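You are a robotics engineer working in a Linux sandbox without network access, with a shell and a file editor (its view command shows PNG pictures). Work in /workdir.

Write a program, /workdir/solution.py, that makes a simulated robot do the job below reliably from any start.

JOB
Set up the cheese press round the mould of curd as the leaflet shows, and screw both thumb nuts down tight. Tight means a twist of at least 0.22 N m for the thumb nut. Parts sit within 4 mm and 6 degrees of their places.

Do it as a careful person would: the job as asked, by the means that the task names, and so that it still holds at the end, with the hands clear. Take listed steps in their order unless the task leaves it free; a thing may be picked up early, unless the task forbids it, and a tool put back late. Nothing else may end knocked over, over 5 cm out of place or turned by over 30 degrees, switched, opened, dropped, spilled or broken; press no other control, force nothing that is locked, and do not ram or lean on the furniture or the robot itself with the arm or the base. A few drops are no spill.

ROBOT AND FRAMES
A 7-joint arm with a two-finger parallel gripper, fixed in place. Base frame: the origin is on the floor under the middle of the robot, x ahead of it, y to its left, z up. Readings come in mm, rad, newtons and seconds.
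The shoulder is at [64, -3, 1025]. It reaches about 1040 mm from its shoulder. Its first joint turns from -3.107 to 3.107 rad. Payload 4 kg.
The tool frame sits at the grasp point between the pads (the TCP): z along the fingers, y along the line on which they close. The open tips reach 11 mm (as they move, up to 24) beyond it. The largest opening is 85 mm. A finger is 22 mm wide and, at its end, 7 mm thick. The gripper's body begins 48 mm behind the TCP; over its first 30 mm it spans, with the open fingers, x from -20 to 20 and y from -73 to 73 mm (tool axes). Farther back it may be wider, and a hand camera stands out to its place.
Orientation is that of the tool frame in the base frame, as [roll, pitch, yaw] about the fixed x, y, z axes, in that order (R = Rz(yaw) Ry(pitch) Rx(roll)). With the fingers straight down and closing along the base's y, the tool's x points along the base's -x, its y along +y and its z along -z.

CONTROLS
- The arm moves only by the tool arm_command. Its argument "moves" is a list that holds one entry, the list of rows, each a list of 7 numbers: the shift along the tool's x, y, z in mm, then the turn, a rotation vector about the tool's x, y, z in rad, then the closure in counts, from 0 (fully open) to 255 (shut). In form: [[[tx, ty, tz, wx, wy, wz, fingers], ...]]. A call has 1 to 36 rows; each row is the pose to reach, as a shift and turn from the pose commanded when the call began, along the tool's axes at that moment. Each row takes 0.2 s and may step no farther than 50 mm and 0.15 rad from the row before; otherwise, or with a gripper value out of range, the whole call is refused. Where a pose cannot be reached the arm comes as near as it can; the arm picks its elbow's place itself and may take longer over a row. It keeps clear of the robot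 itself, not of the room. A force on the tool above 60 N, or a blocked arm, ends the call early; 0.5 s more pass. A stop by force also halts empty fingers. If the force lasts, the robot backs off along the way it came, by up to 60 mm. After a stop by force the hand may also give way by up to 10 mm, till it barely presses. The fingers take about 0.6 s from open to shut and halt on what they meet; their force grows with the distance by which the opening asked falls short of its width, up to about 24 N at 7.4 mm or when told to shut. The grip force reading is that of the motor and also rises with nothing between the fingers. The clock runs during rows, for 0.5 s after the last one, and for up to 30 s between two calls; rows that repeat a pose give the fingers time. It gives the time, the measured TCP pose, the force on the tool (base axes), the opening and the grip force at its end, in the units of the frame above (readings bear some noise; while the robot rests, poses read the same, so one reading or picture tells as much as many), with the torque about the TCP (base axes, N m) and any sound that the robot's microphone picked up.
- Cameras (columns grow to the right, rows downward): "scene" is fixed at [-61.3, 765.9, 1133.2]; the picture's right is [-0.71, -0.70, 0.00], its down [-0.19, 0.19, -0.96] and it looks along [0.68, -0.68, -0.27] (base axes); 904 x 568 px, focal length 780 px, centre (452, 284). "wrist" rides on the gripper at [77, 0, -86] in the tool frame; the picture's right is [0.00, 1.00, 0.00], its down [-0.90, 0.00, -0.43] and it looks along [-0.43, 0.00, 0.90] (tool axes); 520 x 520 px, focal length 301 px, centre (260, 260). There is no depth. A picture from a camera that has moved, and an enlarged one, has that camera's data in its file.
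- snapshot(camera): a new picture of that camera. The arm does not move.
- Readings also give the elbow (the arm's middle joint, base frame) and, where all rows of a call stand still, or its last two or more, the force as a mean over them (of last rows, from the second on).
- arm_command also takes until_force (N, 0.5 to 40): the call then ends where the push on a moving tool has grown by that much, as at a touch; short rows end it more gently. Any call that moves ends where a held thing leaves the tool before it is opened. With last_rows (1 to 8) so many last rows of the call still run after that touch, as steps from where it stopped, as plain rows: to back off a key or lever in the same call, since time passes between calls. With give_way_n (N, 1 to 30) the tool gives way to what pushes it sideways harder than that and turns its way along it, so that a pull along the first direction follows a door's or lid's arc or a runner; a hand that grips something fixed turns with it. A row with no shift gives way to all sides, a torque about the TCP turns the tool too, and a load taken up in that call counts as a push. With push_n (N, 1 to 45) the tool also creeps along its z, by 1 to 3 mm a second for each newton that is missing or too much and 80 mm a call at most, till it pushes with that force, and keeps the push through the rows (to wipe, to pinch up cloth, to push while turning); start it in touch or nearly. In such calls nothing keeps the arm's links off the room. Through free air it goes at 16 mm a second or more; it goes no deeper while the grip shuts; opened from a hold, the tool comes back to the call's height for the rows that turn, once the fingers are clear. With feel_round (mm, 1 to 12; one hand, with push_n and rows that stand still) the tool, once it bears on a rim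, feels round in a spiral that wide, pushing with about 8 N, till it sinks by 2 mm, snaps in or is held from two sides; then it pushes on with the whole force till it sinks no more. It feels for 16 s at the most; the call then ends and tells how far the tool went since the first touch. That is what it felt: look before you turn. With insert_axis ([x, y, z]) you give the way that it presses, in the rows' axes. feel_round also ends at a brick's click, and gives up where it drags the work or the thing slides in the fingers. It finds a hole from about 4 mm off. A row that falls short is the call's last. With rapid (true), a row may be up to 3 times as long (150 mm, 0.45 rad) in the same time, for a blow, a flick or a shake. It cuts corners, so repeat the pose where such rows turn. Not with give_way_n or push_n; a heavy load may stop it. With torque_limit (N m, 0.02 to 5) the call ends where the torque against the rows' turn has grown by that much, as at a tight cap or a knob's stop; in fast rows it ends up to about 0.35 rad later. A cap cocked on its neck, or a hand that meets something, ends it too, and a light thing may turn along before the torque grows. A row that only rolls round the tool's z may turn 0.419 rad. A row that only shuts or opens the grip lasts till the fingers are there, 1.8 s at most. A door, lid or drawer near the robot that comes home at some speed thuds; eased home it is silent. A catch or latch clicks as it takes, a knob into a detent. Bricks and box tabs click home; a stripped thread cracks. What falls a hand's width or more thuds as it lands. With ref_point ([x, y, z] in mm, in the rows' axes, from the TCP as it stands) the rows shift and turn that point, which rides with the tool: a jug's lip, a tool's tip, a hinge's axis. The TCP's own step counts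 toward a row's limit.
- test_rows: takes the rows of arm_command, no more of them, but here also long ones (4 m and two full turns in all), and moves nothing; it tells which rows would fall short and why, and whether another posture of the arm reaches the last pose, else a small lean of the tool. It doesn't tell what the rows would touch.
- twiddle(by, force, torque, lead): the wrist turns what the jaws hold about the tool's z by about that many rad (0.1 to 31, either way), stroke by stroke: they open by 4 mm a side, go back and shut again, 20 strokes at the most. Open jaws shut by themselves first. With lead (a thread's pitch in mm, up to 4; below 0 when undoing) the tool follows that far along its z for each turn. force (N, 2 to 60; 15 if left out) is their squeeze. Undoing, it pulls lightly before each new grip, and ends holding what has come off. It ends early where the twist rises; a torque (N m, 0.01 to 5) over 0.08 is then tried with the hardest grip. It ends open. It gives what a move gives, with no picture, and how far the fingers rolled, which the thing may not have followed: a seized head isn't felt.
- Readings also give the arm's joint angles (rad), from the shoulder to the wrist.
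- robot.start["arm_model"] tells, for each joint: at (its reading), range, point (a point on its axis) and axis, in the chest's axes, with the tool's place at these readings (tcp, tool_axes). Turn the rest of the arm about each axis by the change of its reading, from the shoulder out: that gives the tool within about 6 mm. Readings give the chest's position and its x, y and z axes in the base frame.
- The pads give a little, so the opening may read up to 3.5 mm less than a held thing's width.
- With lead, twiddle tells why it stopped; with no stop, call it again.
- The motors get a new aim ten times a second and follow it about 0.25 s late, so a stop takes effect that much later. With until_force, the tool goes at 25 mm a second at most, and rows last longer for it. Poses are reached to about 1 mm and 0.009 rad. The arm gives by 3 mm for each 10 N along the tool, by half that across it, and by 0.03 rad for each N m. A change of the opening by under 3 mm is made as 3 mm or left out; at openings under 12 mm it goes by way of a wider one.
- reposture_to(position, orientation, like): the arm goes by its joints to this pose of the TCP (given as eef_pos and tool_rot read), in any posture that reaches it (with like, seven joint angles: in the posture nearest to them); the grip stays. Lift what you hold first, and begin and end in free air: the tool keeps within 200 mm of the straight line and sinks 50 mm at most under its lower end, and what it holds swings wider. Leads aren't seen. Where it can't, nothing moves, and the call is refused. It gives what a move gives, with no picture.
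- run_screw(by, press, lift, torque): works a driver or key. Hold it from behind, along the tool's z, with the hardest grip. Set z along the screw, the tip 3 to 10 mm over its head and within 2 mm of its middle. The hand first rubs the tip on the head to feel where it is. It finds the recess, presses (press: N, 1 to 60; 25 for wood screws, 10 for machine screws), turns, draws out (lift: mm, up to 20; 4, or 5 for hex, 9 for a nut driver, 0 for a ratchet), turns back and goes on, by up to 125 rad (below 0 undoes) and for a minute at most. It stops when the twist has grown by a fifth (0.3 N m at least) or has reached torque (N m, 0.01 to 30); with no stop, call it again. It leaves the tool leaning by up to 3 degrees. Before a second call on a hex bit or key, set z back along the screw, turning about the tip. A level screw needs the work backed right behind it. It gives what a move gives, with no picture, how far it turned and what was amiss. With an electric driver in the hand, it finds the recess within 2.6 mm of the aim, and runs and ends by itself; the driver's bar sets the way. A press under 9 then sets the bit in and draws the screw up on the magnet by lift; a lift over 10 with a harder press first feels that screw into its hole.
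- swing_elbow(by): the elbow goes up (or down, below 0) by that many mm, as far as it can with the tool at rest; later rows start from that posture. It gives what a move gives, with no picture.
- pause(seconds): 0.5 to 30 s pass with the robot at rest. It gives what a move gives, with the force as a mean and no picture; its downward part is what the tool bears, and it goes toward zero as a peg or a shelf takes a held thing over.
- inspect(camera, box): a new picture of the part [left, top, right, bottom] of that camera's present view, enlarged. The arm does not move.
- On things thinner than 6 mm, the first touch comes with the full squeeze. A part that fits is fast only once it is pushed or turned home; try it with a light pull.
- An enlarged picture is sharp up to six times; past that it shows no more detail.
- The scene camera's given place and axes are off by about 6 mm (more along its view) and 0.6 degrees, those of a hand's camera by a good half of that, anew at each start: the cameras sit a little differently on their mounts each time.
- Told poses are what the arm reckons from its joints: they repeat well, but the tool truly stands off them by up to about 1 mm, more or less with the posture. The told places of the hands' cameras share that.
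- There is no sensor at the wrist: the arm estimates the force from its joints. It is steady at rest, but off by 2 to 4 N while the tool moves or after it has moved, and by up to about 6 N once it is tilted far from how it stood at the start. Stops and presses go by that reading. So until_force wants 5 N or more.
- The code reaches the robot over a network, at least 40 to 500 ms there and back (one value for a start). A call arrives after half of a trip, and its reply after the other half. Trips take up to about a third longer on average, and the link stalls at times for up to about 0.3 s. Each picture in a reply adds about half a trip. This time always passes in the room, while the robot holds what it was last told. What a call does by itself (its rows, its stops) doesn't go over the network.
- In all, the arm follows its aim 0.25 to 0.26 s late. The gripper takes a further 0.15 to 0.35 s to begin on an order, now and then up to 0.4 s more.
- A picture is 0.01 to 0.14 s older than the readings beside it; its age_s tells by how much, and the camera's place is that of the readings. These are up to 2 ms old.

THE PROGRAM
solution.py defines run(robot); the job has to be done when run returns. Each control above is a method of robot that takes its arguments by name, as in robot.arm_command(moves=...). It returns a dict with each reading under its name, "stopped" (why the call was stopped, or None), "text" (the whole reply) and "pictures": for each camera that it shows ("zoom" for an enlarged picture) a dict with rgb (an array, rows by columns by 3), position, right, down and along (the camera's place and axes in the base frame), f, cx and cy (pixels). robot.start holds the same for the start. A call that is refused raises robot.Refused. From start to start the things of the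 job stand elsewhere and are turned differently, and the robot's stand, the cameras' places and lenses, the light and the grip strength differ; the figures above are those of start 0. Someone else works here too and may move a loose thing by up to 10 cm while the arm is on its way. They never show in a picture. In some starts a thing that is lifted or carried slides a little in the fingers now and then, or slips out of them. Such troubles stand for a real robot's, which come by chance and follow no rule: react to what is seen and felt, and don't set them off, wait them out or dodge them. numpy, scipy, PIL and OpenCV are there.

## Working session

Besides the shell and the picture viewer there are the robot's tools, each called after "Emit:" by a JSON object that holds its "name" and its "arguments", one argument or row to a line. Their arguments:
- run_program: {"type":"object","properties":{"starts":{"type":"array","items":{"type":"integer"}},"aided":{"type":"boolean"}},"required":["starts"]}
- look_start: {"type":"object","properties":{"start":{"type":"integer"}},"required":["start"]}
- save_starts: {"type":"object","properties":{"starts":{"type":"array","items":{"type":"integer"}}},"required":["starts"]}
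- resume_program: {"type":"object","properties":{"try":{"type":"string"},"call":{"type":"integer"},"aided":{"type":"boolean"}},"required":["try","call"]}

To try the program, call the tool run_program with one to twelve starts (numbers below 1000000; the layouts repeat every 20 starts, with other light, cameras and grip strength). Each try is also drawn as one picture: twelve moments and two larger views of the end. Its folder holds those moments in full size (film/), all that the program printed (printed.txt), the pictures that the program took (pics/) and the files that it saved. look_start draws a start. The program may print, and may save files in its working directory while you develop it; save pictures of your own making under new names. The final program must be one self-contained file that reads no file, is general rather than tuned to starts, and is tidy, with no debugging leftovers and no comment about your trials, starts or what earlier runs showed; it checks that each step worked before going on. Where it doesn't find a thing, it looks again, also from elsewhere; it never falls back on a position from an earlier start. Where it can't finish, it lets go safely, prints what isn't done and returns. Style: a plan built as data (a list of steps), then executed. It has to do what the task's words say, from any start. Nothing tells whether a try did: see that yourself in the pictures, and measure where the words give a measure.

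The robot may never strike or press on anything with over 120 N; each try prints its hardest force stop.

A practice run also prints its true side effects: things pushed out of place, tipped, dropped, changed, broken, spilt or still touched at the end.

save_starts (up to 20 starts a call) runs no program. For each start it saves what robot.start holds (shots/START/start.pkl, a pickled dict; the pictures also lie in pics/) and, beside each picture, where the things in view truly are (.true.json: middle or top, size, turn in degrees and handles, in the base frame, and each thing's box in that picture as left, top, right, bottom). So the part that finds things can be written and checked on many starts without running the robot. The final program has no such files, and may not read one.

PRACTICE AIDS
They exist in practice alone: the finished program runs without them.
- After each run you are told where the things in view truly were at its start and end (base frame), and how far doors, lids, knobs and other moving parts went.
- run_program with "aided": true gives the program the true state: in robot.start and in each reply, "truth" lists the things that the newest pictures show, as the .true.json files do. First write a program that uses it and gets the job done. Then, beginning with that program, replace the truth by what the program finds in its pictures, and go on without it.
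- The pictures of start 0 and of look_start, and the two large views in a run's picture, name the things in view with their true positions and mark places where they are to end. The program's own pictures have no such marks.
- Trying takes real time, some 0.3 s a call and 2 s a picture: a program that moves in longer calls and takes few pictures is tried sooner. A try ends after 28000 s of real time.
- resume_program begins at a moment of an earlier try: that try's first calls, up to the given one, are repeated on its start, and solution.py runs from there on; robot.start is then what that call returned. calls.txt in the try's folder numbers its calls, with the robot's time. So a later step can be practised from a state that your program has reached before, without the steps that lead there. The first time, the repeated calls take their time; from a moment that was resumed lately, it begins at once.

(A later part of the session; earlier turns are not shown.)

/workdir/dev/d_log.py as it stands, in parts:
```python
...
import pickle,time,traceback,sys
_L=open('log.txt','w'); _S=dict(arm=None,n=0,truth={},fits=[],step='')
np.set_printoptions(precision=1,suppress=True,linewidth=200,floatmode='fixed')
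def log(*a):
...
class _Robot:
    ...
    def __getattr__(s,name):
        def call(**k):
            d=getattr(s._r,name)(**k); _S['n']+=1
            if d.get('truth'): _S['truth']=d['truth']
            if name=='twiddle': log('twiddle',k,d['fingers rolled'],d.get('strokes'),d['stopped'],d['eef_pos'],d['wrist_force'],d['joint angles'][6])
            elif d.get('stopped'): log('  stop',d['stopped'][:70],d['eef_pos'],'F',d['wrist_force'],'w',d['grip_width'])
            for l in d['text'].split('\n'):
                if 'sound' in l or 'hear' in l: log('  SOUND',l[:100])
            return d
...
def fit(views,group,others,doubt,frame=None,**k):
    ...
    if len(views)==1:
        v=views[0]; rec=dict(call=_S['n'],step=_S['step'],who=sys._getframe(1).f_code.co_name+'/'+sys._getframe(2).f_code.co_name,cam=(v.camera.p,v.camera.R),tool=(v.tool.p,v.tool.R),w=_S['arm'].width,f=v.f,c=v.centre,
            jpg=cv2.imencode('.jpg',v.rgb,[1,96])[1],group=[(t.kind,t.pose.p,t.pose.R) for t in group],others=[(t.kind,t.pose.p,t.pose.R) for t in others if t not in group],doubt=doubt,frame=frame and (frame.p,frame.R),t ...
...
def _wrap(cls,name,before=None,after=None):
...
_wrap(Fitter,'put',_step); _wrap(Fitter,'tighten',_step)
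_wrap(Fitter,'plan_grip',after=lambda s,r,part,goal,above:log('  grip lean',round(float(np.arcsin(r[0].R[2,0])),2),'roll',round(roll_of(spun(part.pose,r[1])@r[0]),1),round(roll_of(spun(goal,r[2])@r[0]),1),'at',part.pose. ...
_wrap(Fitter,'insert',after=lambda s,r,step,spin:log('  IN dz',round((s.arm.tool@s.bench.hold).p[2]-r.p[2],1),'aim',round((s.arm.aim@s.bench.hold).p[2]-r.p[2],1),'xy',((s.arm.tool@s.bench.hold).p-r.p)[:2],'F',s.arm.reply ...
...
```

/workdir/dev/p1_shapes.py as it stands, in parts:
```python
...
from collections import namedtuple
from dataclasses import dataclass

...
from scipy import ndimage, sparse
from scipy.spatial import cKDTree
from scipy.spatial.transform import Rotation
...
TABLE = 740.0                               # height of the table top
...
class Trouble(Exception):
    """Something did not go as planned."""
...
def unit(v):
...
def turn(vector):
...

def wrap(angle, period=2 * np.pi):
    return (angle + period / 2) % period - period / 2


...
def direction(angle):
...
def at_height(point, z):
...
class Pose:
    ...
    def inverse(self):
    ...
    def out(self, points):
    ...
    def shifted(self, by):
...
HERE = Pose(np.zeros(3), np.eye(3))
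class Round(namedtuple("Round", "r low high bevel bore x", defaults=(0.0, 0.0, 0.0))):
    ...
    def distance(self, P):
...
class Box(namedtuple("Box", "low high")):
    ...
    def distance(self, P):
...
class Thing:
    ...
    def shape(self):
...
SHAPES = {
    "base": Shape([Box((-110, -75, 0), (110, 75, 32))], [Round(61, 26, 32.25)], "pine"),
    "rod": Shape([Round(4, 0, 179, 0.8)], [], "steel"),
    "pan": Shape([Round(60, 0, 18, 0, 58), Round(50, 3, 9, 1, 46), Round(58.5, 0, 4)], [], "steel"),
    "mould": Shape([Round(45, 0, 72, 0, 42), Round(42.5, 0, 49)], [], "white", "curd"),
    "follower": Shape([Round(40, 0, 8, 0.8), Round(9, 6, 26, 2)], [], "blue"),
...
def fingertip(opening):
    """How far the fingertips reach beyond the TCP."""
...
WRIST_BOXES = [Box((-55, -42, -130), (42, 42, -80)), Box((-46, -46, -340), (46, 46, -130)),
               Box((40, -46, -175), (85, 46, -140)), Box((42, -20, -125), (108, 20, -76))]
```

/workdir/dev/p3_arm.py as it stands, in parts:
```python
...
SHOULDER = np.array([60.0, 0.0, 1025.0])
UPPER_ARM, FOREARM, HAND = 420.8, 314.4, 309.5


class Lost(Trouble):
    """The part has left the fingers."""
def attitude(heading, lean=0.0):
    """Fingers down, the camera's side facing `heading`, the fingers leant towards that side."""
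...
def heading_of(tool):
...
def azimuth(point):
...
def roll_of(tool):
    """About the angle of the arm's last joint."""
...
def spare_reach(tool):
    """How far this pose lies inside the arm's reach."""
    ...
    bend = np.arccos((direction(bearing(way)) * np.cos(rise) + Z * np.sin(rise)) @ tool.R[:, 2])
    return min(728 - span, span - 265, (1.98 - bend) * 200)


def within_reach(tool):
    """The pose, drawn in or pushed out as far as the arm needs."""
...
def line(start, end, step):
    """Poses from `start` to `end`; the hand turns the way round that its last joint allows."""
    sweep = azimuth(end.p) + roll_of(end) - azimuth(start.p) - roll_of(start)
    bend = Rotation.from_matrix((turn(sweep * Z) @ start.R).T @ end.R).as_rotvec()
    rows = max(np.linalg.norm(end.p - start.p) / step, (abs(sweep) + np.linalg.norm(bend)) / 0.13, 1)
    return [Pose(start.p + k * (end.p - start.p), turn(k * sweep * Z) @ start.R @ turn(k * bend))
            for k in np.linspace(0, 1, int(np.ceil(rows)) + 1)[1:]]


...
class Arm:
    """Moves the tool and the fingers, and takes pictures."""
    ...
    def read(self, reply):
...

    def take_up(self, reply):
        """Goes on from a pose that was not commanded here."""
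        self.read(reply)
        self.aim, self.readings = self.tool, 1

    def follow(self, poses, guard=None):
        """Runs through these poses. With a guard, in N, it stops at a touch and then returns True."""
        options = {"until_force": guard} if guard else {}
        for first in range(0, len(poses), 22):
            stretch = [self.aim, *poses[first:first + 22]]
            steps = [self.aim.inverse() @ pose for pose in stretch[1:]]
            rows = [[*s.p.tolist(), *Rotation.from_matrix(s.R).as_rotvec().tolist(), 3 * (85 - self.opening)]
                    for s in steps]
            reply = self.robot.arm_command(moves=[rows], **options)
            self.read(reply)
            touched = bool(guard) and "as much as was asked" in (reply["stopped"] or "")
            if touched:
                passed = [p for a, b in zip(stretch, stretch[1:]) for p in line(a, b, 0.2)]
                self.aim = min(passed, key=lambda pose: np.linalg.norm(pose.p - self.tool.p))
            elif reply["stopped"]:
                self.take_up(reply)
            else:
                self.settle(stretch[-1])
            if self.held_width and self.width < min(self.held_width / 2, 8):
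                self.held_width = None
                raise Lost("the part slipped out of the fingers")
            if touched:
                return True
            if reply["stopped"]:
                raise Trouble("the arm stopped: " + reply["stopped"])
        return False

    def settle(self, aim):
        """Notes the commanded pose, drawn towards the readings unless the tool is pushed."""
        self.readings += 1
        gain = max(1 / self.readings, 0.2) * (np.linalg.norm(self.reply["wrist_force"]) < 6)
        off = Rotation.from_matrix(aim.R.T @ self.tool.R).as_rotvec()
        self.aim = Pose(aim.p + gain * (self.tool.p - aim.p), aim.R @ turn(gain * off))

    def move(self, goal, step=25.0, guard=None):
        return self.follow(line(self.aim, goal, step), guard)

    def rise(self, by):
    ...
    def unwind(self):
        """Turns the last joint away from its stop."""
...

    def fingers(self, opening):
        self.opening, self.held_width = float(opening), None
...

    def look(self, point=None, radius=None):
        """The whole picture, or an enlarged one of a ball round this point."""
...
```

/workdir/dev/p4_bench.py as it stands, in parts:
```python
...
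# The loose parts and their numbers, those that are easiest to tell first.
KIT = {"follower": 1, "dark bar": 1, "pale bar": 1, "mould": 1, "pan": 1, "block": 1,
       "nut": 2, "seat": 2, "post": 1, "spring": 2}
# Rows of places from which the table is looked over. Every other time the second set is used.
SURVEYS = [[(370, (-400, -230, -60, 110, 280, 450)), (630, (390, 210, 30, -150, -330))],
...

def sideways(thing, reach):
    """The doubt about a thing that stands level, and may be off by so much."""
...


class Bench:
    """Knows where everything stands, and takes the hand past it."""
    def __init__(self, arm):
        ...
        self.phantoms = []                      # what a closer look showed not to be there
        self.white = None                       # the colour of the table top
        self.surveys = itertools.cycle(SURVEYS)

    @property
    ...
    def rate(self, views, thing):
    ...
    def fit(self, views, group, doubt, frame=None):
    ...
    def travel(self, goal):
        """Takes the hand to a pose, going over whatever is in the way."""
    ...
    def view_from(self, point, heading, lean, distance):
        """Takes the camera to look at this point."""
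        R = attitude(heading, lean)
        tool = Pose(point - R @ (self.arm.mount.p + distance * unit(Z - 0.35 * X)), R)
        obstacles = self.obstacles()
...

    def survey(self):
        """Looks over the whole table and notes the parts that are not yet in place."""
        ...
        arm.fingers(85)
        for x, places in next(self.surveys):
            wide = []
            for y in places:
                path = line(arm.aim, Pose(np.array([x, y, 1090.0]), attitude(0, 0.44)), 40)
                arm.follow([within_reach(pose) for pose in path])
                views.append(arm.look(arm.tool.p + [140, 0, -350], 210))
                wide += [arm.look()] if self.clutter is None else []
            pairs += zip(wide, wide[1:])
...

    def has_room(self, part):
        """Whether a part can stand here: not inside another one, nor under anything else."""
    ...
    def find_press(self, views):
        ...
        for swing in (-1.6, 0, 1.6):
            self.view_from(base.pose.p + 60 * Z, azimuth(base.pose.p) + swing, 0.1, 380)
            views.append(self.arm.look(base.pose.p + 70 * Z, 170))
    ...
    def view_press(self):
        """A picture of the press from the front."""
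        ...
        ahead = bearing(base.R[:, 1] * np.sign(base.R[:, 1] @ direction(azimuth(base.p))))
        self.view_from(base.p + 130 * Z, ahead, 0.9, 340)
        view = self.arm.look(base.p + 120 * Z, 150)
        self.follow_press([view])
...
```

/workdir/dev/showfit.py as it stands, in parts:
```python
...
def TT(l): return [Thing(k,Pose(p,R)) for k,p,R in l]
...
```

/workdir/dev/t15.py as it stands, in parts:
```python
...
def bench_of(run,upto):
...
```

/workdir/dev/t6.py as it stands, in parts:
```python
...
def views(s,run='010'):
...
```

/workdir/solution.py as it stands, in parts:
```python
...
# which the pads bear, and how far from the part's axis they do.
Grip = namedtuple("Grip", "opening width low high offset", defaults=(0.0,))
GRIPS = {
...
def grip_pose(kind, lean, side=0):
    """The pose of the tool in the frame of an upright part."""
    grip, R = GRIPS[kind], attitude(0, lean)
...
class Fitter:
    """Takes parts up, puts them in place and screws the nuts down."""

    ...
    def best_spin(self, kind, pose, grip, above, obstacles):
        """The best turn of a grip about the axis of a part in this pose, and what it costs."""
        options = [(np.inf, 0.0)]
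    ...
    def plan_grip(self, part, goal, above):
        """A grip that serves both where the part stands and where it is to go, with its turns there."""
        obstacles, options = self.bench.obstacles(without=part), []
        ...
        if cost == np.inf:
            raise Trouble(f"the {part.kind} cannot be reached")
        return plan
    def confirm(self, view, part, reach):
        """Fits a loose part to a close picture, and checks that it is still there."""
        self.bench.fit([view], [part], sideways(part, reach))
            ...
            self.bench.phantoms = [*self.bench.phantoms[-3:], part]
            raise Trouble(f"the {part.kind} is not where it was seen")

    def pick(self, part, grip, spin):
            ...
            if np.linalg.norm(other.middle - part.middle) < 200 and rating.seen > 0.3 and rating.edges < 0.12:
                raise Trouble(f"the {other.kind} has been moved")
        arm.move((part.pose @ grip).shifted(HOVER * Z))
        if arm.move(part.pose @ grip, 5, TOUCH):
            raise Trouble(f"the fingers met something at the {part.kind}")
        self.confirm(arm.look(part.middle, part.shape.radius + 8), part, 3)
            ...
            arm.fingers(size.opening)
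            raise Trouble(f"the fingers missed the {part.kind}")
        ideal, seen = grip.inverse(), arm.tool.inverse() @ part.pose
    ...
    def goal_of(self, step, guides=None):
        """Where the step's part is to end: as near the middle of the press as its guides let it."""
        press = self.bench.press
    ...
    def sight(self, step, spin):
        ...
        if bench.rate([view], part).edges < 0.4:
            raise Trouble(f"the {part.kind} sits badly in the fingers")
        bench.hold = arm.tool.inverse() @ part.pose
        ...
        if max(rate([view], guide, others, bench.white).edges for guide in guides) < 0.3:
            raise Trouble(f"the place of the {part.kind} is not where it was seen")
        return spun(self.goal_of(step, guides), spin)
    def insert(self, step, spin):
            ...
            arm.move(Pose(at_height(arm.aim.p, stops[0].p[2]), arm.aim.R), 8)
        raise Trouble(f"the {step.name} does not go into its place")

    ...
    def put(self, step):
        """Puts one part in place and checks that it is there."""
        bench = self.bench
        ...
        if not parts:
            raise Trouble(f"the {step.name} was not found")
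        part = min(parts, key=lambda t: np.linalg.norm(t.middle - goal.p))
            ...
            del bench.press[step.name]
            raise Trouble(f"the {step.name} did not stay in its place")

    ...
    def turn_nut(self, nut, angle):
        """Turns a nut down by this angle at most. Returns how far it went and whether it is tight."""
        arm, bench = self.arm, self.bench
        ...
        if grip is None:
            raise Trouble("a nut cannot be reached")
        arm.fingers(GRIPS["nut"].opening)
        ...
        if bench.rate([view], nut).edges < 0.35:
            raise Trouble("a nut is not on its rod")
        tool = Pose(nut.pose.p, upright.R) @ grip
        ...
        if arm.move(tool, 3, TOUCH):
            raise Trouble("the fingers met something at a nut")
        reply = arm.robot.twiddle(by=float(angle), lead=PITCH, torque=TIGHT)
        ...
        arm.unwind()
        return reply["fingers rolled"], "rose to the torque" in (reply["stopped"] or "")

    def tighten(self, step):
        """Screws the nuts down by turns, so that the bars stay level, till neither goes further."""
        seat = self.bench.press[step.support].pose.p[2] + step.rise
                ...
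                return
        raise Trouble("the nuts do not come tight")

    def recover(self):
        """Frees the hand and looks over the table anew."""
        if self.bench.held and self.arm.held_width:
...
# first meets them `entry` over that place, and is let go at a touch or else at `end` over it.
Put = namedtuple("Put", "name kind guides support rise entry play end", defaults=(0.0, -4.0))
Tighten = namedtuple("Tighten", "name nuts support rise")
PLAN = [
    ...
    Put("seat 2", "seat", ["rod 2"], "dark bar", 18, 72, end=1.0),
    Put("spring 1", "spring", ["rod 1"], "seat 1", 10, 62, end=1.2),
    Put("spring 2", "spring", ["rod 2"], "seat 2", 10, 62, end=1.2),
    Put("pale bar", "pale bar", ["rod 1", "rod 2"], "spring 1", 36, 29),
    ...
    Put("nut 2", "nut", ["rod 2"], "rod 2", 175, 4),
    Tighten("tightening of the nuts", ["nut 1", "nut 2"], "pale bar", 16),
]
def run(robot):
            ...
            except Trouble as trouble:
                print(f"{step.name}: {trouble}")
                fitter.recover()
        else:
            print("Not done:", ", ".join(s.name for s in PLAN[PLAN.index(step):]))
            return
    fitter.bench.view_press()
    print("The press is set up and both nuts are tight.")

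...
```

```bash
cd /workdir/dev; python3 - <<'E'
def sub(s,a,b,n=1):
    assert s.count(a)>=1,a
    return s.replace(a,b)
s=open('p1_shapes.py').read()
s=sub(s,"from scipy.spatial import cKDTree","from scipy.spatial import Delaunay, cKDTree")
s=sub(s,'''def wrap(angle''','''def turn_vector(R):
    return Rotation.from_matrix(R).as_rotvec()


def wrap(angle''')
open('p1_shapes.py','w').write(s)

s=open('p3_arm.py').read()
s=sub(s,"(1.98 - bend) * 200)","(1.98 - bend) * 200, (bend - 0.3) * 200)")
s=sub(s,"bend = Rotation.from_matrix((turn(sweep * Z) @ start.R).T @ end.R).as_rotvec()","bend = turn_vector((turn(sweep * Z) @ start.R).T @ end.R)")
s=sub(s,"int(np.ceil(rows)) + 1","int(np.ceil(rows - 0.02)) + 1")
a=s.index('    def take_up('); b=s.index('    def move(')
s=s[:a]+'''    def take_up(self, reply):
        """Goes on from a pose that was not commanded here."""
        self.read(reply)
        self.aim, self.aim_doubt = self.tool, JITTER

    def follow(self, poses, guard=None):
        """Runs through these poses. With a guard, in N, it stops at a touch and then returns True."""
        options = {"until_force": guard} if guard else {}
        poses = [pose for a, b in zip([self.aim, *poses], poses) for pose in line(a, b, 45)]
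        for first in range(0, len(poses), 22):
            stretch = [self.aim, *poses[first:first + 22]]
            steps = [self.aim.inverse() @ pose for pose in stretch[1:]]
            rows = [[*s.p.tolist(), *turn_vector(s.R).tolist(), 3 * (85 - self.opening)] for s in steps]
            reply = self.robot.arm_command(moves=[rows], **options)
            self.read(reply)
            touched = bool(guard) and "as much as was asked" in (reply["stopped"] or "")
            fault = reply["stopped"] or "out of reach" in reply["text"] and "out of reach"
            if touched:
                passed = [p for a, b in zip(stretch, stretch[1:]) for p in line(a, b, 0.2)]
                self.aim = min(passed, key=lambda pose: np.linalg.norm(pose.p - self.tool.p))
                self.aim_doubt = self.aim_doubt + JITTER / 2
            elif fault:
                self.take_up(reply)
            else:
                self.settle(stretch[-1])
            if self.held_width and self.width < min(self.held_width / 2, 8):
                self.held_width = None
                raise Lost("the part slipped out of the fingers")
            if touched:
                return True
            if fault:
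                raise Trouble("the arm stopped: " + fault)
        return False

    def settle(self, aim):
        """Keeps track of the commanded pose, about which the readings scatter, with a Kalman filter."""
        carry = np.eye(6)
        carry[:3, 3:] = np.cross(np.eye(3), aim.p - self.aim.p).T
        doubt = carry @ self.aim_doubt @ carry.T + JITTER / 100
        gain = doubt @ np.linalg.inv(doubt + JITTER) * (np.linalg.norm(self.reply["wrist_force"]) < 6)
        off = gain @ np.r_[self.tool.p - aim.p, turn_vector(self.tool.R @ aim.R.T)]
        self.aim, self.aim_doubt = Pose(aim.p + off[:3], turn(off[3:]) @ aim.R), doubt - gain @ doubt

'''+s[b:]
s=sub(s,'''UPPER_ARM, FOREARM, HAND = 420.8, 314.4, 309.5
''','''UPPER_ARM, FOREARM, HAND = 420.8, 314.4, 309.5
JITTER = np.diag([0.4] * 3 + [0.003] * 3) ** 2      # scatter of the reached pose about the commanded one
''')
s=sub(s,'''    def fingers(self''','''    def straighten(self):
        """Brings the elbow and the wrist back to their plain posture. It wants free air."""
        joints = self.reply["joint angles"]
        if abs(joints[2]) > 0.7 or abs(joints[4]) > 1.4:
            like = [azimuth(self.tool.p), 0.2, 0.0, 1.5, 0.0, 1.0, float(roll_of(self.tool))]
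            with suppress(self.robot.Refused):
                self.take_up(self.robot.reposture_to(position=self.reply["eef_pos"],
                                                     orientation=self.reply["tool_rot"], like=like))

    def fingers(self''')
open('p3_arm.py','w').write(s)
s=open('p1_shapes.py').read()
s=sub(s,"from dataclasses import","from contextlib import suppress\nfrom dataclasses import")
open('p1_shapes.py','w').write(s)

s=open('p4_bench.py').read()
a=s.index('# Rows of places'); b=s.index('def sideways')
s=s[:a]+'''# Rows from which the table is looked over, as x, heading and the stops in y. The sets take turns.
SURVEYS = [[(370, 0, (-400, -230, -60, 110, 280, 450)), (630, 0, (390, 210, 30, -150, -330)), (570, -1.6, (-270, -170))],
           [(440, 0, (-310, -140, 30, 200, 370, 530)), (690, 0, (290, 120, -50, -220))]]


'''+s[b:]
s=sub(s,"unit(Z - 0.35 * X)","unit(Z - 0.15 * X)")
s=sub(s,'''        for x, places in next(self.surveys):
            wide = []
            for y in places:
                path = line(arm.aim, Pose(np.array([x, y, 1090.0]), attitude(0, 0.44)), 40)
                arm.follow([within_reach(pose) for pose in path])
                views.append(arm.look(arm.tool.p + [140, 0, -350], 210))
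''','''        for x, heading, stops in next(self.surveys):
            wide = []
            for y in stops:
                path = line(arm.aim, Pose(np.array([x, y, 1090.0]), attitude(heading, 0.44)), 40)
                arm.follow([within_reach(pose) for pose in path])
                arm.straighten()
                views.append(arm.look(arm.tool.p + 140 * direction(heading) - 350 * Z, 210))
''')
s=sub(s,'''self.view_from(base.pose.p + 60 * Z, azimuth(base.pose.p) + swing, 0.1, 380)''','''self.view_from(base.pose.p + 60 * Z, azimuth(base.pose.p) + swing, 0.05, 380)''')
s=sub(s,'''        self.view_from(base.p + 130 * Z, ahead, 0.9, 340)
''','''        self.view_from(base.p + 130 * Z, ahead, 0.65, 320)
        self.arm.straighten()
''')
s=sub(s,'''    def has_room(self''','''    def free_spots(self, part):
        """Places among the other things where the part could stand, the nearest first."""
        others, ground = self.obstacles(without=part), Delaunay(self.ground)
        offsets = sorted(itertools.product(range(-200, 201, 20), repeat=2), key=np.linalg.norm)
        for offset in offsets:
            spot = Thing(part.kind, Pose(at_height(part.pose.p[:2] + offset, TABLE), part.pose.R))
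            on_table = (ground.find_simplex(spot.pose.out(part.shape.hull)[:, :2]) >= 0).mean() > 0.8
            if on_table and (spot.distance(others[0]) - others[1]).min() > 22:
                yield spot.pose

    def has_room(self''')
s=sub(s,'''        self.white = None                       # the colour of the table top
''','''        self.white = None                       # the colour of the table top
        self.ground = np.empty((0, 2))          # points that are known to lie on the table top
''')
s=sub(s,'''> 22]

    def free''','''> 22]
        self.ground = np.vstack([self.ground, *(t.pose.out(t.shape.hull)[:, :2] for t in self.things)])

    def free''')
open('p4_bench.py','w').write(s)
E
cat > p5_steps.py <<'E'


# ---------------------------------------------------------------- the work

# How a part is held: the opening to come with, its width, the heights on the part between
# which the pads bear, and how far from the part's axis they do.
Grip = namedtuple("Grip", "opening width low high offset", defaults=(0.0,))
GRIPS = {
    "pan": Grip(14, 3, 10.2, 18, 59),
    "mould": Grip(16, 4, 53, 72, 43.5),
    "follower": Grip(32, 18, 11, 26),
    "block": Grip(52, 40, 22, 40),
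    "dark bar": Grip(44, 34, 2.5, 18),
    "post": Grip(32, 18, 62, 85),
    "seat": Grip(40, 28, 2.5, 10),
    "spring": Grip(32, 18, 14, 36),
    "pale bar": Grip(42, 34, 2.5, 16),
    "nut": Grip(48, 35, 8, 20),
}
LEANS = (0.0, 0.1, -0.1, 0.2, 0.3, 0.42, -0.2)
HOVER = 85.0                # height over the grip from which a part is looked at
SIGHT = 35.0                # height over the first touch from which its place is looked at
TOUCH = 7.0                 # force at which a move ends, in N
PITCH = 1.25                # of the rods' thread
TIGHT = 0.35                # twist to which the nuts are turned, in N m
# Shifts and turns with which a part is tried that did not go in at once.
NUDGES = [(0, 0, 0)] * 3 + [(0, 0.5, 0.006), (0, -0.5, -0.006), (0, 0.5, -0.006), (0, -0.5, 0.006),
                            (1.2, 0, 0), (-1.2, 0, 0), (0, 1.5, 0), (0, -1.5, 0)]


def grip_pose(kind, lean, side=0):
    """The pose of the tool in the frame of an upright part."""
    grip, R = GRIPS[kind], attitude(0, lean)
    middle = (grip.low + grip.high) / 2
    beyond = (middle - grip.low - 11 * abs(np.sin(lean))) / np.cos(lean)
    return Pose(side * grip.offset * Y + middle * Z + (beyond - fingertip(grip.width)) * R[:, 2], R)


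def spun(pose, angle):
    return pose @ Pose(np.zeros(3), turn(angle * Z))


class Fitter:
    """Takes parts up, puts them in place and screws the nuts down."""

    def __init__(self, robot):
        self.arm = Arm(robot)
        self.bench = Bench(self.arm)
        self.origin = None                      # where the held part was taken from

    def best_spin(self, kind, pose, grip, above, obstacles):
        """The best turn of a grip about the axis of a part in this pose, and what it costs."""
        options = [(np.inf, 0.0)]
        for angle in np.arange(0, 2 * np.pi, np.pi / 12 if SHAPES[kind].round else np.pi):
            tool = spun(pose, angle) @ grip
            spare = min(spare_reach(tool), spare_reach(tool.shifted(above * Z)))
            if spare > 0 and abs(roll_of(tool)) < 2.4:
                gaps = self.bench.gaps(tool, GRIPS[kind].opening, obstacles)
                fingers, wrist = np.split(gaps, [-len(WRIST_BOXES)])
                crowding = np.exp(-fingers / 4).sum() + 4 * np.exp(-wrist / 8).sum()
                if gaps.min() > -0.5:
                    options.append((crowding + 0.5 * np.exp(-spare / 15) + 0.05 * roll_of(tool) ** 2, angle))
        return min(options)

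    def plan_grip(self, part, goal, above, leans=LEANS):
        """A grip that serves both where the part stands and where it is to go, with its turns there."""
        obstacles, options = self.bench.obstacles(without=part), []
        for lean, side in itertools.product(leans, (1, -1) if GRIPS[part.kind].offset else (0,)):
            grip = grip_pose(part.kind, lean, side)
            cost, spin = self.best_spin(part.kind, part.pose, grip, HOVER, obstacles)
            goal_cost, goal_spin = self.best_spin(part.kind, goal, grip, above, obstacles)
            options.append((cost + goal_cost + abs(lean) * (6 if side else 1), grip, spin, goal_spin))
        cost, *plan = min(options, key=lambda option: option[0])
        return plan if cost < np.inf else None

    def confirm(self, view, part, reach):
        """Fits a loose part to a close picture, and checks that it is still there."""
        self.bench.fit([view], [part], sideways(part, reach))
        rating = self.bench.rate([view], part)
        if rating.edges < 0.4 or rating.colour < 0.15:
            self.bench.phantoms = [*self.bench.phantoms[-3:], part]
            raise Trouble(f"the {part.kind} is not where it was seen")

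    def pick(self, part, grip, spin):
        arm, bench, size = self.arm, self.bench, GRIPS[part.kind]
        part.pose = spun(part.pose, spin)
        arm.fingers(size.opening)
        bench.travel((part.pose @ grip).shifted(HOVER * Z))
        view = arm.look()
        self.confirm(view, part, 6)
        for other in bench.loose:
            rating = bench.rate([view], other)
            if np.linalg.norm(other.middle - part.middle) < 200 and rating.seen > 0.3 and rating.edges < 0.12:
                raise Trouble(f"the {other.kind} has been moved")
        arm.move((part.pose @ grip).shifted(HOVER * Z))
        if arm.move(part.pose @ grip, 5, TOUCH):
            raise Trouble(f"the fingers met something at the {part.kind}")
        self.confirm(arm.look(part.middle, part.shape.radius + 8), part, 3)
        if np.linalg.norm((part.pose @ grip).p - arm.tool.p) > 1:
            arm.move(part.pose @ grip)
        arm.fingers(0)
        if not max(size.width - 4, 1.5) < arm.width < size.width + 3:
            arm.fingers(size.opening)
            raise Trouble(f"the fingers missed the {part.kind}")
        ideal, seen = grip.inverse(), arm.tool.inverse() @ part.pose
        bench.hold = Pose(np.array([seen.p[0], ideal.p[1], seen.p[2]]), ideal.R)
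        bench.held, arm.held_width, self.origin = part, arm.width, part.pose
        bench.loose.remove(part)
        arm.rise(8)

    def let_go(self, rise):
        """Eases off, opens the fingers and lifts them away."""
        arm = self.arm
        if arm.tool.p[2] > arm.aim.p[2] + 1.2:
            arm.move(Pose(at_height(arm.aim.p, arm.tool.p[2] - 0.3), arm.aim.R))
        arm.fingers(GRIPS[self.bench.held.kind].opening)
        self.bench.held = None
        arm.rise(rise)

    def set_down(self, pose):
        """Stands the held part on the table."""
        part, tool = self.bench.held, pose @ self.bench.hold.inverse()
        self.bench.travel(tool.shifted(8 * Z))
        self.arm.move(within_reach(tool.shifted(-2 * Z)), 1.5, TOUCH)
        self.let_go(40)
        part.pose = pose
        self.bench.loose.append(part)

    def relocate(self, part, serves):
        """Moves a part to the nearest free spot that `serves` accepts."""
        for spot in itertools.islice(self.bench.free_spots(part), 40):
            plan = serves(spot) and self.plan_grip(part, spot, 10)
            if plan:
                self.pick(part, *plan[:2])
                return self.set_down(spun(spot, plan[2]))
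        raise Trouble(f"the {part.kind} cannot be reached")

    def goal_of(self, step, guides=None):
        """Where the step's part is to end: as near the middle of the press as its guides let it."""
        press = self.bench.press
        middle = np.mean([t.pose.p for t in guides or map(press.get, step.guides)], 0)
        inward = at_height(press["base"].pose.p - middle, 0)
        middle = middle + unit(inward) * min(np.linalg.norm(inward), step.play)
        return Pose(at_height(middle, press[step.support].pose.p[2] + step.rise), press["base"].pose.R)

    def measure_hold(self):
        """Measures how the part sits in the fingers. Returns the picture and how far the part had slid."""
        arm, bench, part = self.arm, self.bench, self.bench.held
        part.pose = before = arm.tool @ bench.hold
        view = arm.look(part.pose.p - 10 * Z, part.shape.radius + 32)
        doubt = [12, 2.5, 6, 0.12, 0.1, 0] if GRIPS[part.kind].offset else [6, 1.5, 6, 0.01, 0.1, 0.008]
        bench.fit([view], [part], doubt, arm.tool @ HERE.shifted(15 * Z))
        if bench.rate([view], part).edges < 0.4:
            raise Trouble(f"the {part.kind} sits badly in the fingers")
        bench.hold = arm.tool.inverse() @ part.pose
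        return view, (part.pose.out(part.shape.hull) - before.out(part.shape.hull))[:, 2].max()

    def measure_goal(self, step):
        """Measures the held part and its place from one pose of the hand, and returns the place."""
        arm, bench, part = self.arm, self.bench, self.bench.held
        view, _ = self.measure_hold()
        bench.fit([view], list(bench.press.values()), [4, 4, 0, 0, 0, 0 if part.shape.round else 0.01])
        guides = [Thing(t.kind, t.pose) for t in map(bench.press.get, step.guides)]
        others = [part, *(t for name, t in bench.press.items() if name not in step.guides)]
        clearness = bench.rate([view], bench.press["base"]).edges
        if not part.shape.round:
            tip = max((rod.pose.out(rod.shape.height * Z) for rod in guides), key=lambda p: p @ arm.tool.R[:, 0])
            view = arm.look(tip + 10 * Z, 30)
        closer = [Thing(t.kind, t.pose) for t in guides]
        fit([view], closer, others, [1.5, 1.5, 0, 0, 0, 0])
        if max(rate([view], guide, others, bench.white).edges for guide in closer) > 0.35:
            return self.goal_of(step, closer)
        if clearness < 0.4:
            raise Trouble(f"the place of the {part.kind} is not where it was seen")
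        return self.goal_of(step)

    def sight(self, step, spin):
        """Holds the part over its place, a little aside where it would hide it, and measures."""
        goal = spun(self.goal_of(step), spin)
        tool = (goal @ self.bench.hold.inverse()).shifted((step.entry + SIGHT) * Z)
        if not self.bench.held.shape.round:
            tool = tool.shifted(-35 * goal.R[:, 1] * np.sign(goal.R[:, 1] @ direction(azimuth(goal.p))))
        elif "rod" in step.guides[0]:
            tool = tool.shifted(-20 * direction(heading_of(tool)))
        self.bench.travel(tool)
        return self.measure_goal(step)

    def lower(self, step, goal):
        """Lowers the held part from just over its place. Returns whether it went all the way."""
        arm, bench, part = self.arm, self.bench, self.bench.held
        tool = goal @ bench.hold.inverse()
        if bench.gaps(tool, arm.width, bench.obstacles()).min() < -1.5:
            raise Trouble(f"the {part.kind} sits badly in the fingers")
        arm.move(tool.shifted((step.entry + 6) * Z), 10)
        if step.entry > 20:
            if arm.move(tool.shifted((step.entry - 7) * Z), 1.0, TOUCH):
                return False
            if not part.shape.round and self.measure_hold()[1] > 2:
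                return False
        near = tool.shifted(min(step.entry + 6, 12) * Z)
        arm.follow(line(arm.aim, near, 4) + line(near, tool.shifted(step.end * Z), 1.2), TOUCH)
        return arm.tool.p[2] - tool.p[2] < min(step.entry / 2 + 1, 4)

    def insert(self, step, spin):
        """Brings the held part into its place, trying round it where it does not go in at once."""
        arm, bench = self.arm, self.bench
        for attempt, (x, y, yaw) in enumerate(NUDGES):
            if attempt < 2:
                goal = self.sight(step, spin)
            if not bench.held.shape.round:
                arm.move((spun(goal, spin) @ bench.hold.inverse()).shifted((step.entry + 6) * Z), 10)
                goal = self.measure_goal(step)
            size = 2 if bench.held.shape.round else 1
            if self.lower(step, spun(goal.shifted(size * goal.R @ [x, y, 0]), spin + yaw)):
                return spun(goal, spin)
            lift = goal.p[2] + step.entry + 10 - (arm.aim @ bench.hold).p[2]
            if arm.move(within_reach(arm.aim.shifted(lift * Z)), 3, TOUCH):
                raise Trouble(f"the {step.name} is stuck")
        raise Trouble(f"the {step.name} does not go into its place")

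    def put(self, step):
        """Puts one part in place and checks that it is there."""
        bench = self.bench
        goal = self.goal_of(step)
        parts = [t for t in bench.loose if t.kind == step.kind]
        if not parts:
            raise Trouble(f"the {step.name} was not found")
        part = min(parts, key=lambda t: np.linalg.norm(t.middle - goal.p))

        def plan_from(pose):
            before, part.pose = part.pose, pose
            plan = self.plan_grip(part, goal, step.entry + 7, LEANS[:3] if step.kind == "pan" else LEANS)
            part.pose = before
            return plan

        if not plan_from(part.pose):
            self.relocate(part, plan_from)
        grip, spin, goal_spin = plan_from(part.pose)
        self.pick(part, grip, spin)
        part.pose = self.insert(step, goal_spin)
        self.let_go(max(step.entry + 10, 35))
        bench.press[step.name] = part
        view = bench.view_press()
        seen = Thing(part.kind, part.pose)
        fit([view], [seen], [t for t in bench.things if t is not part], [2, 2, 8, 0.06, 0.06, 0])
        rating = rate([view], seen, [t for t in bench.things if t is not part], bench.white)
        if rating.edges < 0.3 or not -10 < seen.pose.p[2] - part.pose.p[2] < 6:
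            del bench.press[step.name]
            raise Trouble(f"the {step.name} did not stay in its place")

    def nut_heights(self, names):
        view, heights = self.bench.view_press(), {}
        for name in names:
            nut = self.bench.press[name]
            self.bench.fit([view], [nut], [0, 0, 6, 0, 0, 0])
            heights[name] = nut.pose.p[2]
        return heights

    def turn_nut(self, nut, angle):
        """Turns a nut down by this angle at most. Returns how far it went and whether it is tight."""
        arm, bench = self.arm, self.bench
        upright = Pose(nut.pose.p, turn(azimuth(nut.pose.p) * Z))
        grips = (grip_pose("nut", lean) for lean in np.arange(0, 0.2, 0.01))
        grip = next((g for g in grips if spare_reach(upright @ g) > 0), None)
        if grip is None:
            raise Trouble("a nut cannot be reached")
        arm.fingers(GRIPS["nut"].opening)
        bench.travel(within_reach((upright @ grip).shifted(45 * Z)))
        view = arm.look(nut.middle, 40)
        bench.fit([view], [nut], [3, 3, 0, 0, 0, 0])
        if bench.rate([view], nut).edges < 0.35:
            raise Trouble("a nut is not on its rod")
        tool = Pose(nut.pose.p, upright.R) @ grip
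        arm.move(within_reach(tool.shifted(16 * Z)), 10)
        if arm.move(tool, 3, TOUCH):
            raise Trouble("the fingers met something at a nut")
        reply = arm.robot.twiddle(by=float(angle), lead=PITCH, torque=TIGHT)
        arm.take_up(reply)
        arm.opening = arm.width
        arm.rise(45)
        arm.unwind()
        return reply["fingers rolled"], "rose to the torque" in (reply["stopped"] or "")

    def tighten(self, step):
        """Screws the nuts down by turns, so that the bars stay level, till neither goes further."""
        seat = self.bench.press[step.support].pose.p[2] + step.rise
        tight = set()
        for _ in range(24):
            heights = self.nut_heights(step.nuts)
            name = max(set(step.nuts) - tight, key=heights.get)
            drop = max(heights[name] - seat - 1, min(heights[name] - min(heights.values()), 1) + 0.7)
            rolled, stopped = self.turn_nut(self.bench.press[name], min(drop / PITCH * 2 * np.pi, 31))
            tight = (tight if rolled < 1.0 else set()) | ({name} if stopped else set())
            if len(tight) == len(step.nuts):
                return
        raise Trouble("the nuts do not come tight")

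    def recover(self):
        """Frees the hand and looks over the table anew."""
        if self.bench.held and self.arm.held_width:
            self.set_down(self.origin)
        self.bench.held = None
        self.bench.survey()


# A part goes `rise` over the foot of its support, centred on its guides to within `play`. It
# first meets them `entry` over that place, and is let go at a touch or else at `end` over it.
Put = namedtuple("Put", "name kind guides support rise entry play end", defaults=(0.0, -4.0))
Tighten = namedtuple("Tighten", "name nuts support rise")
PLAN = [
    Put("pan", "pan", ["base"], "base", 26, 6),
    Put("mould", "mould", ["pan"], "pan", 4, 5, play=0.5),
    Put("follower", "follower", ["mould"], "mould", 49, 23, play=1.0),
    Put("block", "block", ["follower"], "follower", 8, 18, play=0.3),
    Put("dark bar", "dark bar", ["rod 1", "rod 2"], "block", 40, 90),
    Put("post", "post", ["dark bar"], "dark bar", 8, 10),
    Put("seat 1", "seat", ["rod 1"], "dark bar", 18, 72, end=1.2),
    Put("seat 2", "seat", ["rod 2"], "dark bar", 18, 72, end=1.0),
    Put("spring 1", "spring", ["rod 1"], "seat 1", 10, 62, end=1.2),
    Put("spring 2", "spring", ["rod 2"], "seat 2", 10, 62, end=1.2),
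    Put("pale bar", "pale bar", ["rod 1", "rod 2"], "spring 1", 36, 28),
    Put("nut 1", "nut", ["rod 1"], "rod 1", 175, 4),
    Put("nut 2", "nut", ["rod 2"], "rod 2", 175, 4),
    Tighten("tightening of the nuts", ["nut 1", "nut 2"], "pale bar", 16),
]


def run(robot):
    fitter = Fitter(robot)
    fitter.arm.unwind()
    fitter.bench.survey()
    for step in PLAN:
        for attempt in range(3):
            try:
                (fitter.put if isinstance(step, Put) else fitter.tighten)(step)
                break
            except Trouble as trouble:
                print(f"{step.name}: {trouble}")
                fitter.recover()
        else:
            print("Not done:", ", ".join(s.name for s in PLAN[PLAN.index(step):]))
            return
    fitter.bench.view_press()
    print("The press is set up and both nuts are tight.")
E
python3 - <<'E'
s=open('/workdir/dev/d_log.py').read()
s=s.replace("            if d.get('truth'):","            if name in('arm_command','twiddle','reposture_to'): print(_S['n'],name,_S['step'],d['eef_pos'],d['joint angles'],d['wrist_force'],d['grip_width'],file=_J,flush=True)\n            if name=='reposture_to' or 'out of reach' in d['text']: log('  ',name,d['joint angles'],[l for l in d['text'].split('\\n') if 'out of reach' in l])\n            if d.get('truth'):")
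s=s.replace("_L=open('log.txt','w');","_L=open('log.txt','w'); _J=open('joints.txt','w');")
s=s.replace("_wrap(Fitter,'plan_grip',after=lambda s,r,part,goal,above:log('  grip lean',round(float(np.arcsin(r[0].R[2,0])),2),'roll',round(roll_of(spun(part.pose,r[1])@r[0]),1),round(roll_of(spun(goal,r[2])@r[0]),1),'at',part.pose.p[:2]))",
"_wrap(Fitter,'pick',lambda s,part,grip,spin:log('  grip lean',round(float(np.arcsin(grip.R[2,0])),2),'roll',round(roll_of(spun(part.pose,spin)@grip),1),'at',part.pose.p[:2]))\n_wrap(Fitter,'set_down',lambda s,pose:log('  set down at',pose.p)); _wrap(Fitter,'lower',after=lambda s,r,*a:r or log('  BLOCKED'))")
s=s.replace("who=sys._getframe(1).f_code.co_name+'/'+sys._getframe(2).f_code.co_name","who=sys._getframe(1+(sys._getframe(1).f_code.co_name=='fit')).f_code.co_name")
open('/workdir/dev/d_log.py','w').write(s)
E
cat > t21.py <<'E'
from t15 import *
f,b,L=bench_of('012_start14',1); step=PLAN[1]; goal=f.goal_of(step); r=L['fits'][-1]; part=TT(r['after'])[0]
g,s0,s1=f.plan_grip(part,goal,12); start=(spun(part.pose,s0)@g).shifted(85*Z); tool=(spun(goal,s1)@g).shifted(40*Z); load_=[Thing('mould',g.inverse())]; ob=b.obstacles()
print(start.p,heading_of(start),tool.p,heading_of(tool))
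for level in np.arange(0, 360, 30) + max(start.p[2], tool.p[2]):
    stops = [start, *(Pose(at_height(t.p, level), t.R) for t in (start, tool)), tool]
    legs = [[within_reach(pose) for pose in line(a, c, 12)] for a, c in zip(stops, stops[1:])]
    print(level,[round(min(b.gaps(p,5,ob,load_).min() for p in leg)) for leg in legs])
E
python3 t21.py
```

```text
[559.03 418.95 902.39] 0.26179938779914946 [681.94 178.71 887.39] 1.848234677419673
902.393379409127 [-16, -30, 26]
932.393379409127 [-16, -11, 26]
962.393379409127 [-16, 0, 26]
992.393379409127 [-16, 0, 26]
1022.393379409127 [-16, 0, 26]
1052.393379409127 [-16, 18, 26]
1082.393379409127 [-16, 40, 26]
1112.393379409127 [-16, 40, 26]
1142.393379409127 [-16, 40, 26]
1172.393379409127 [-16, 40, 26]
1202.393379409127 [-16, 40, 26]
1232.393379409127 [-16, 40, 26]
```

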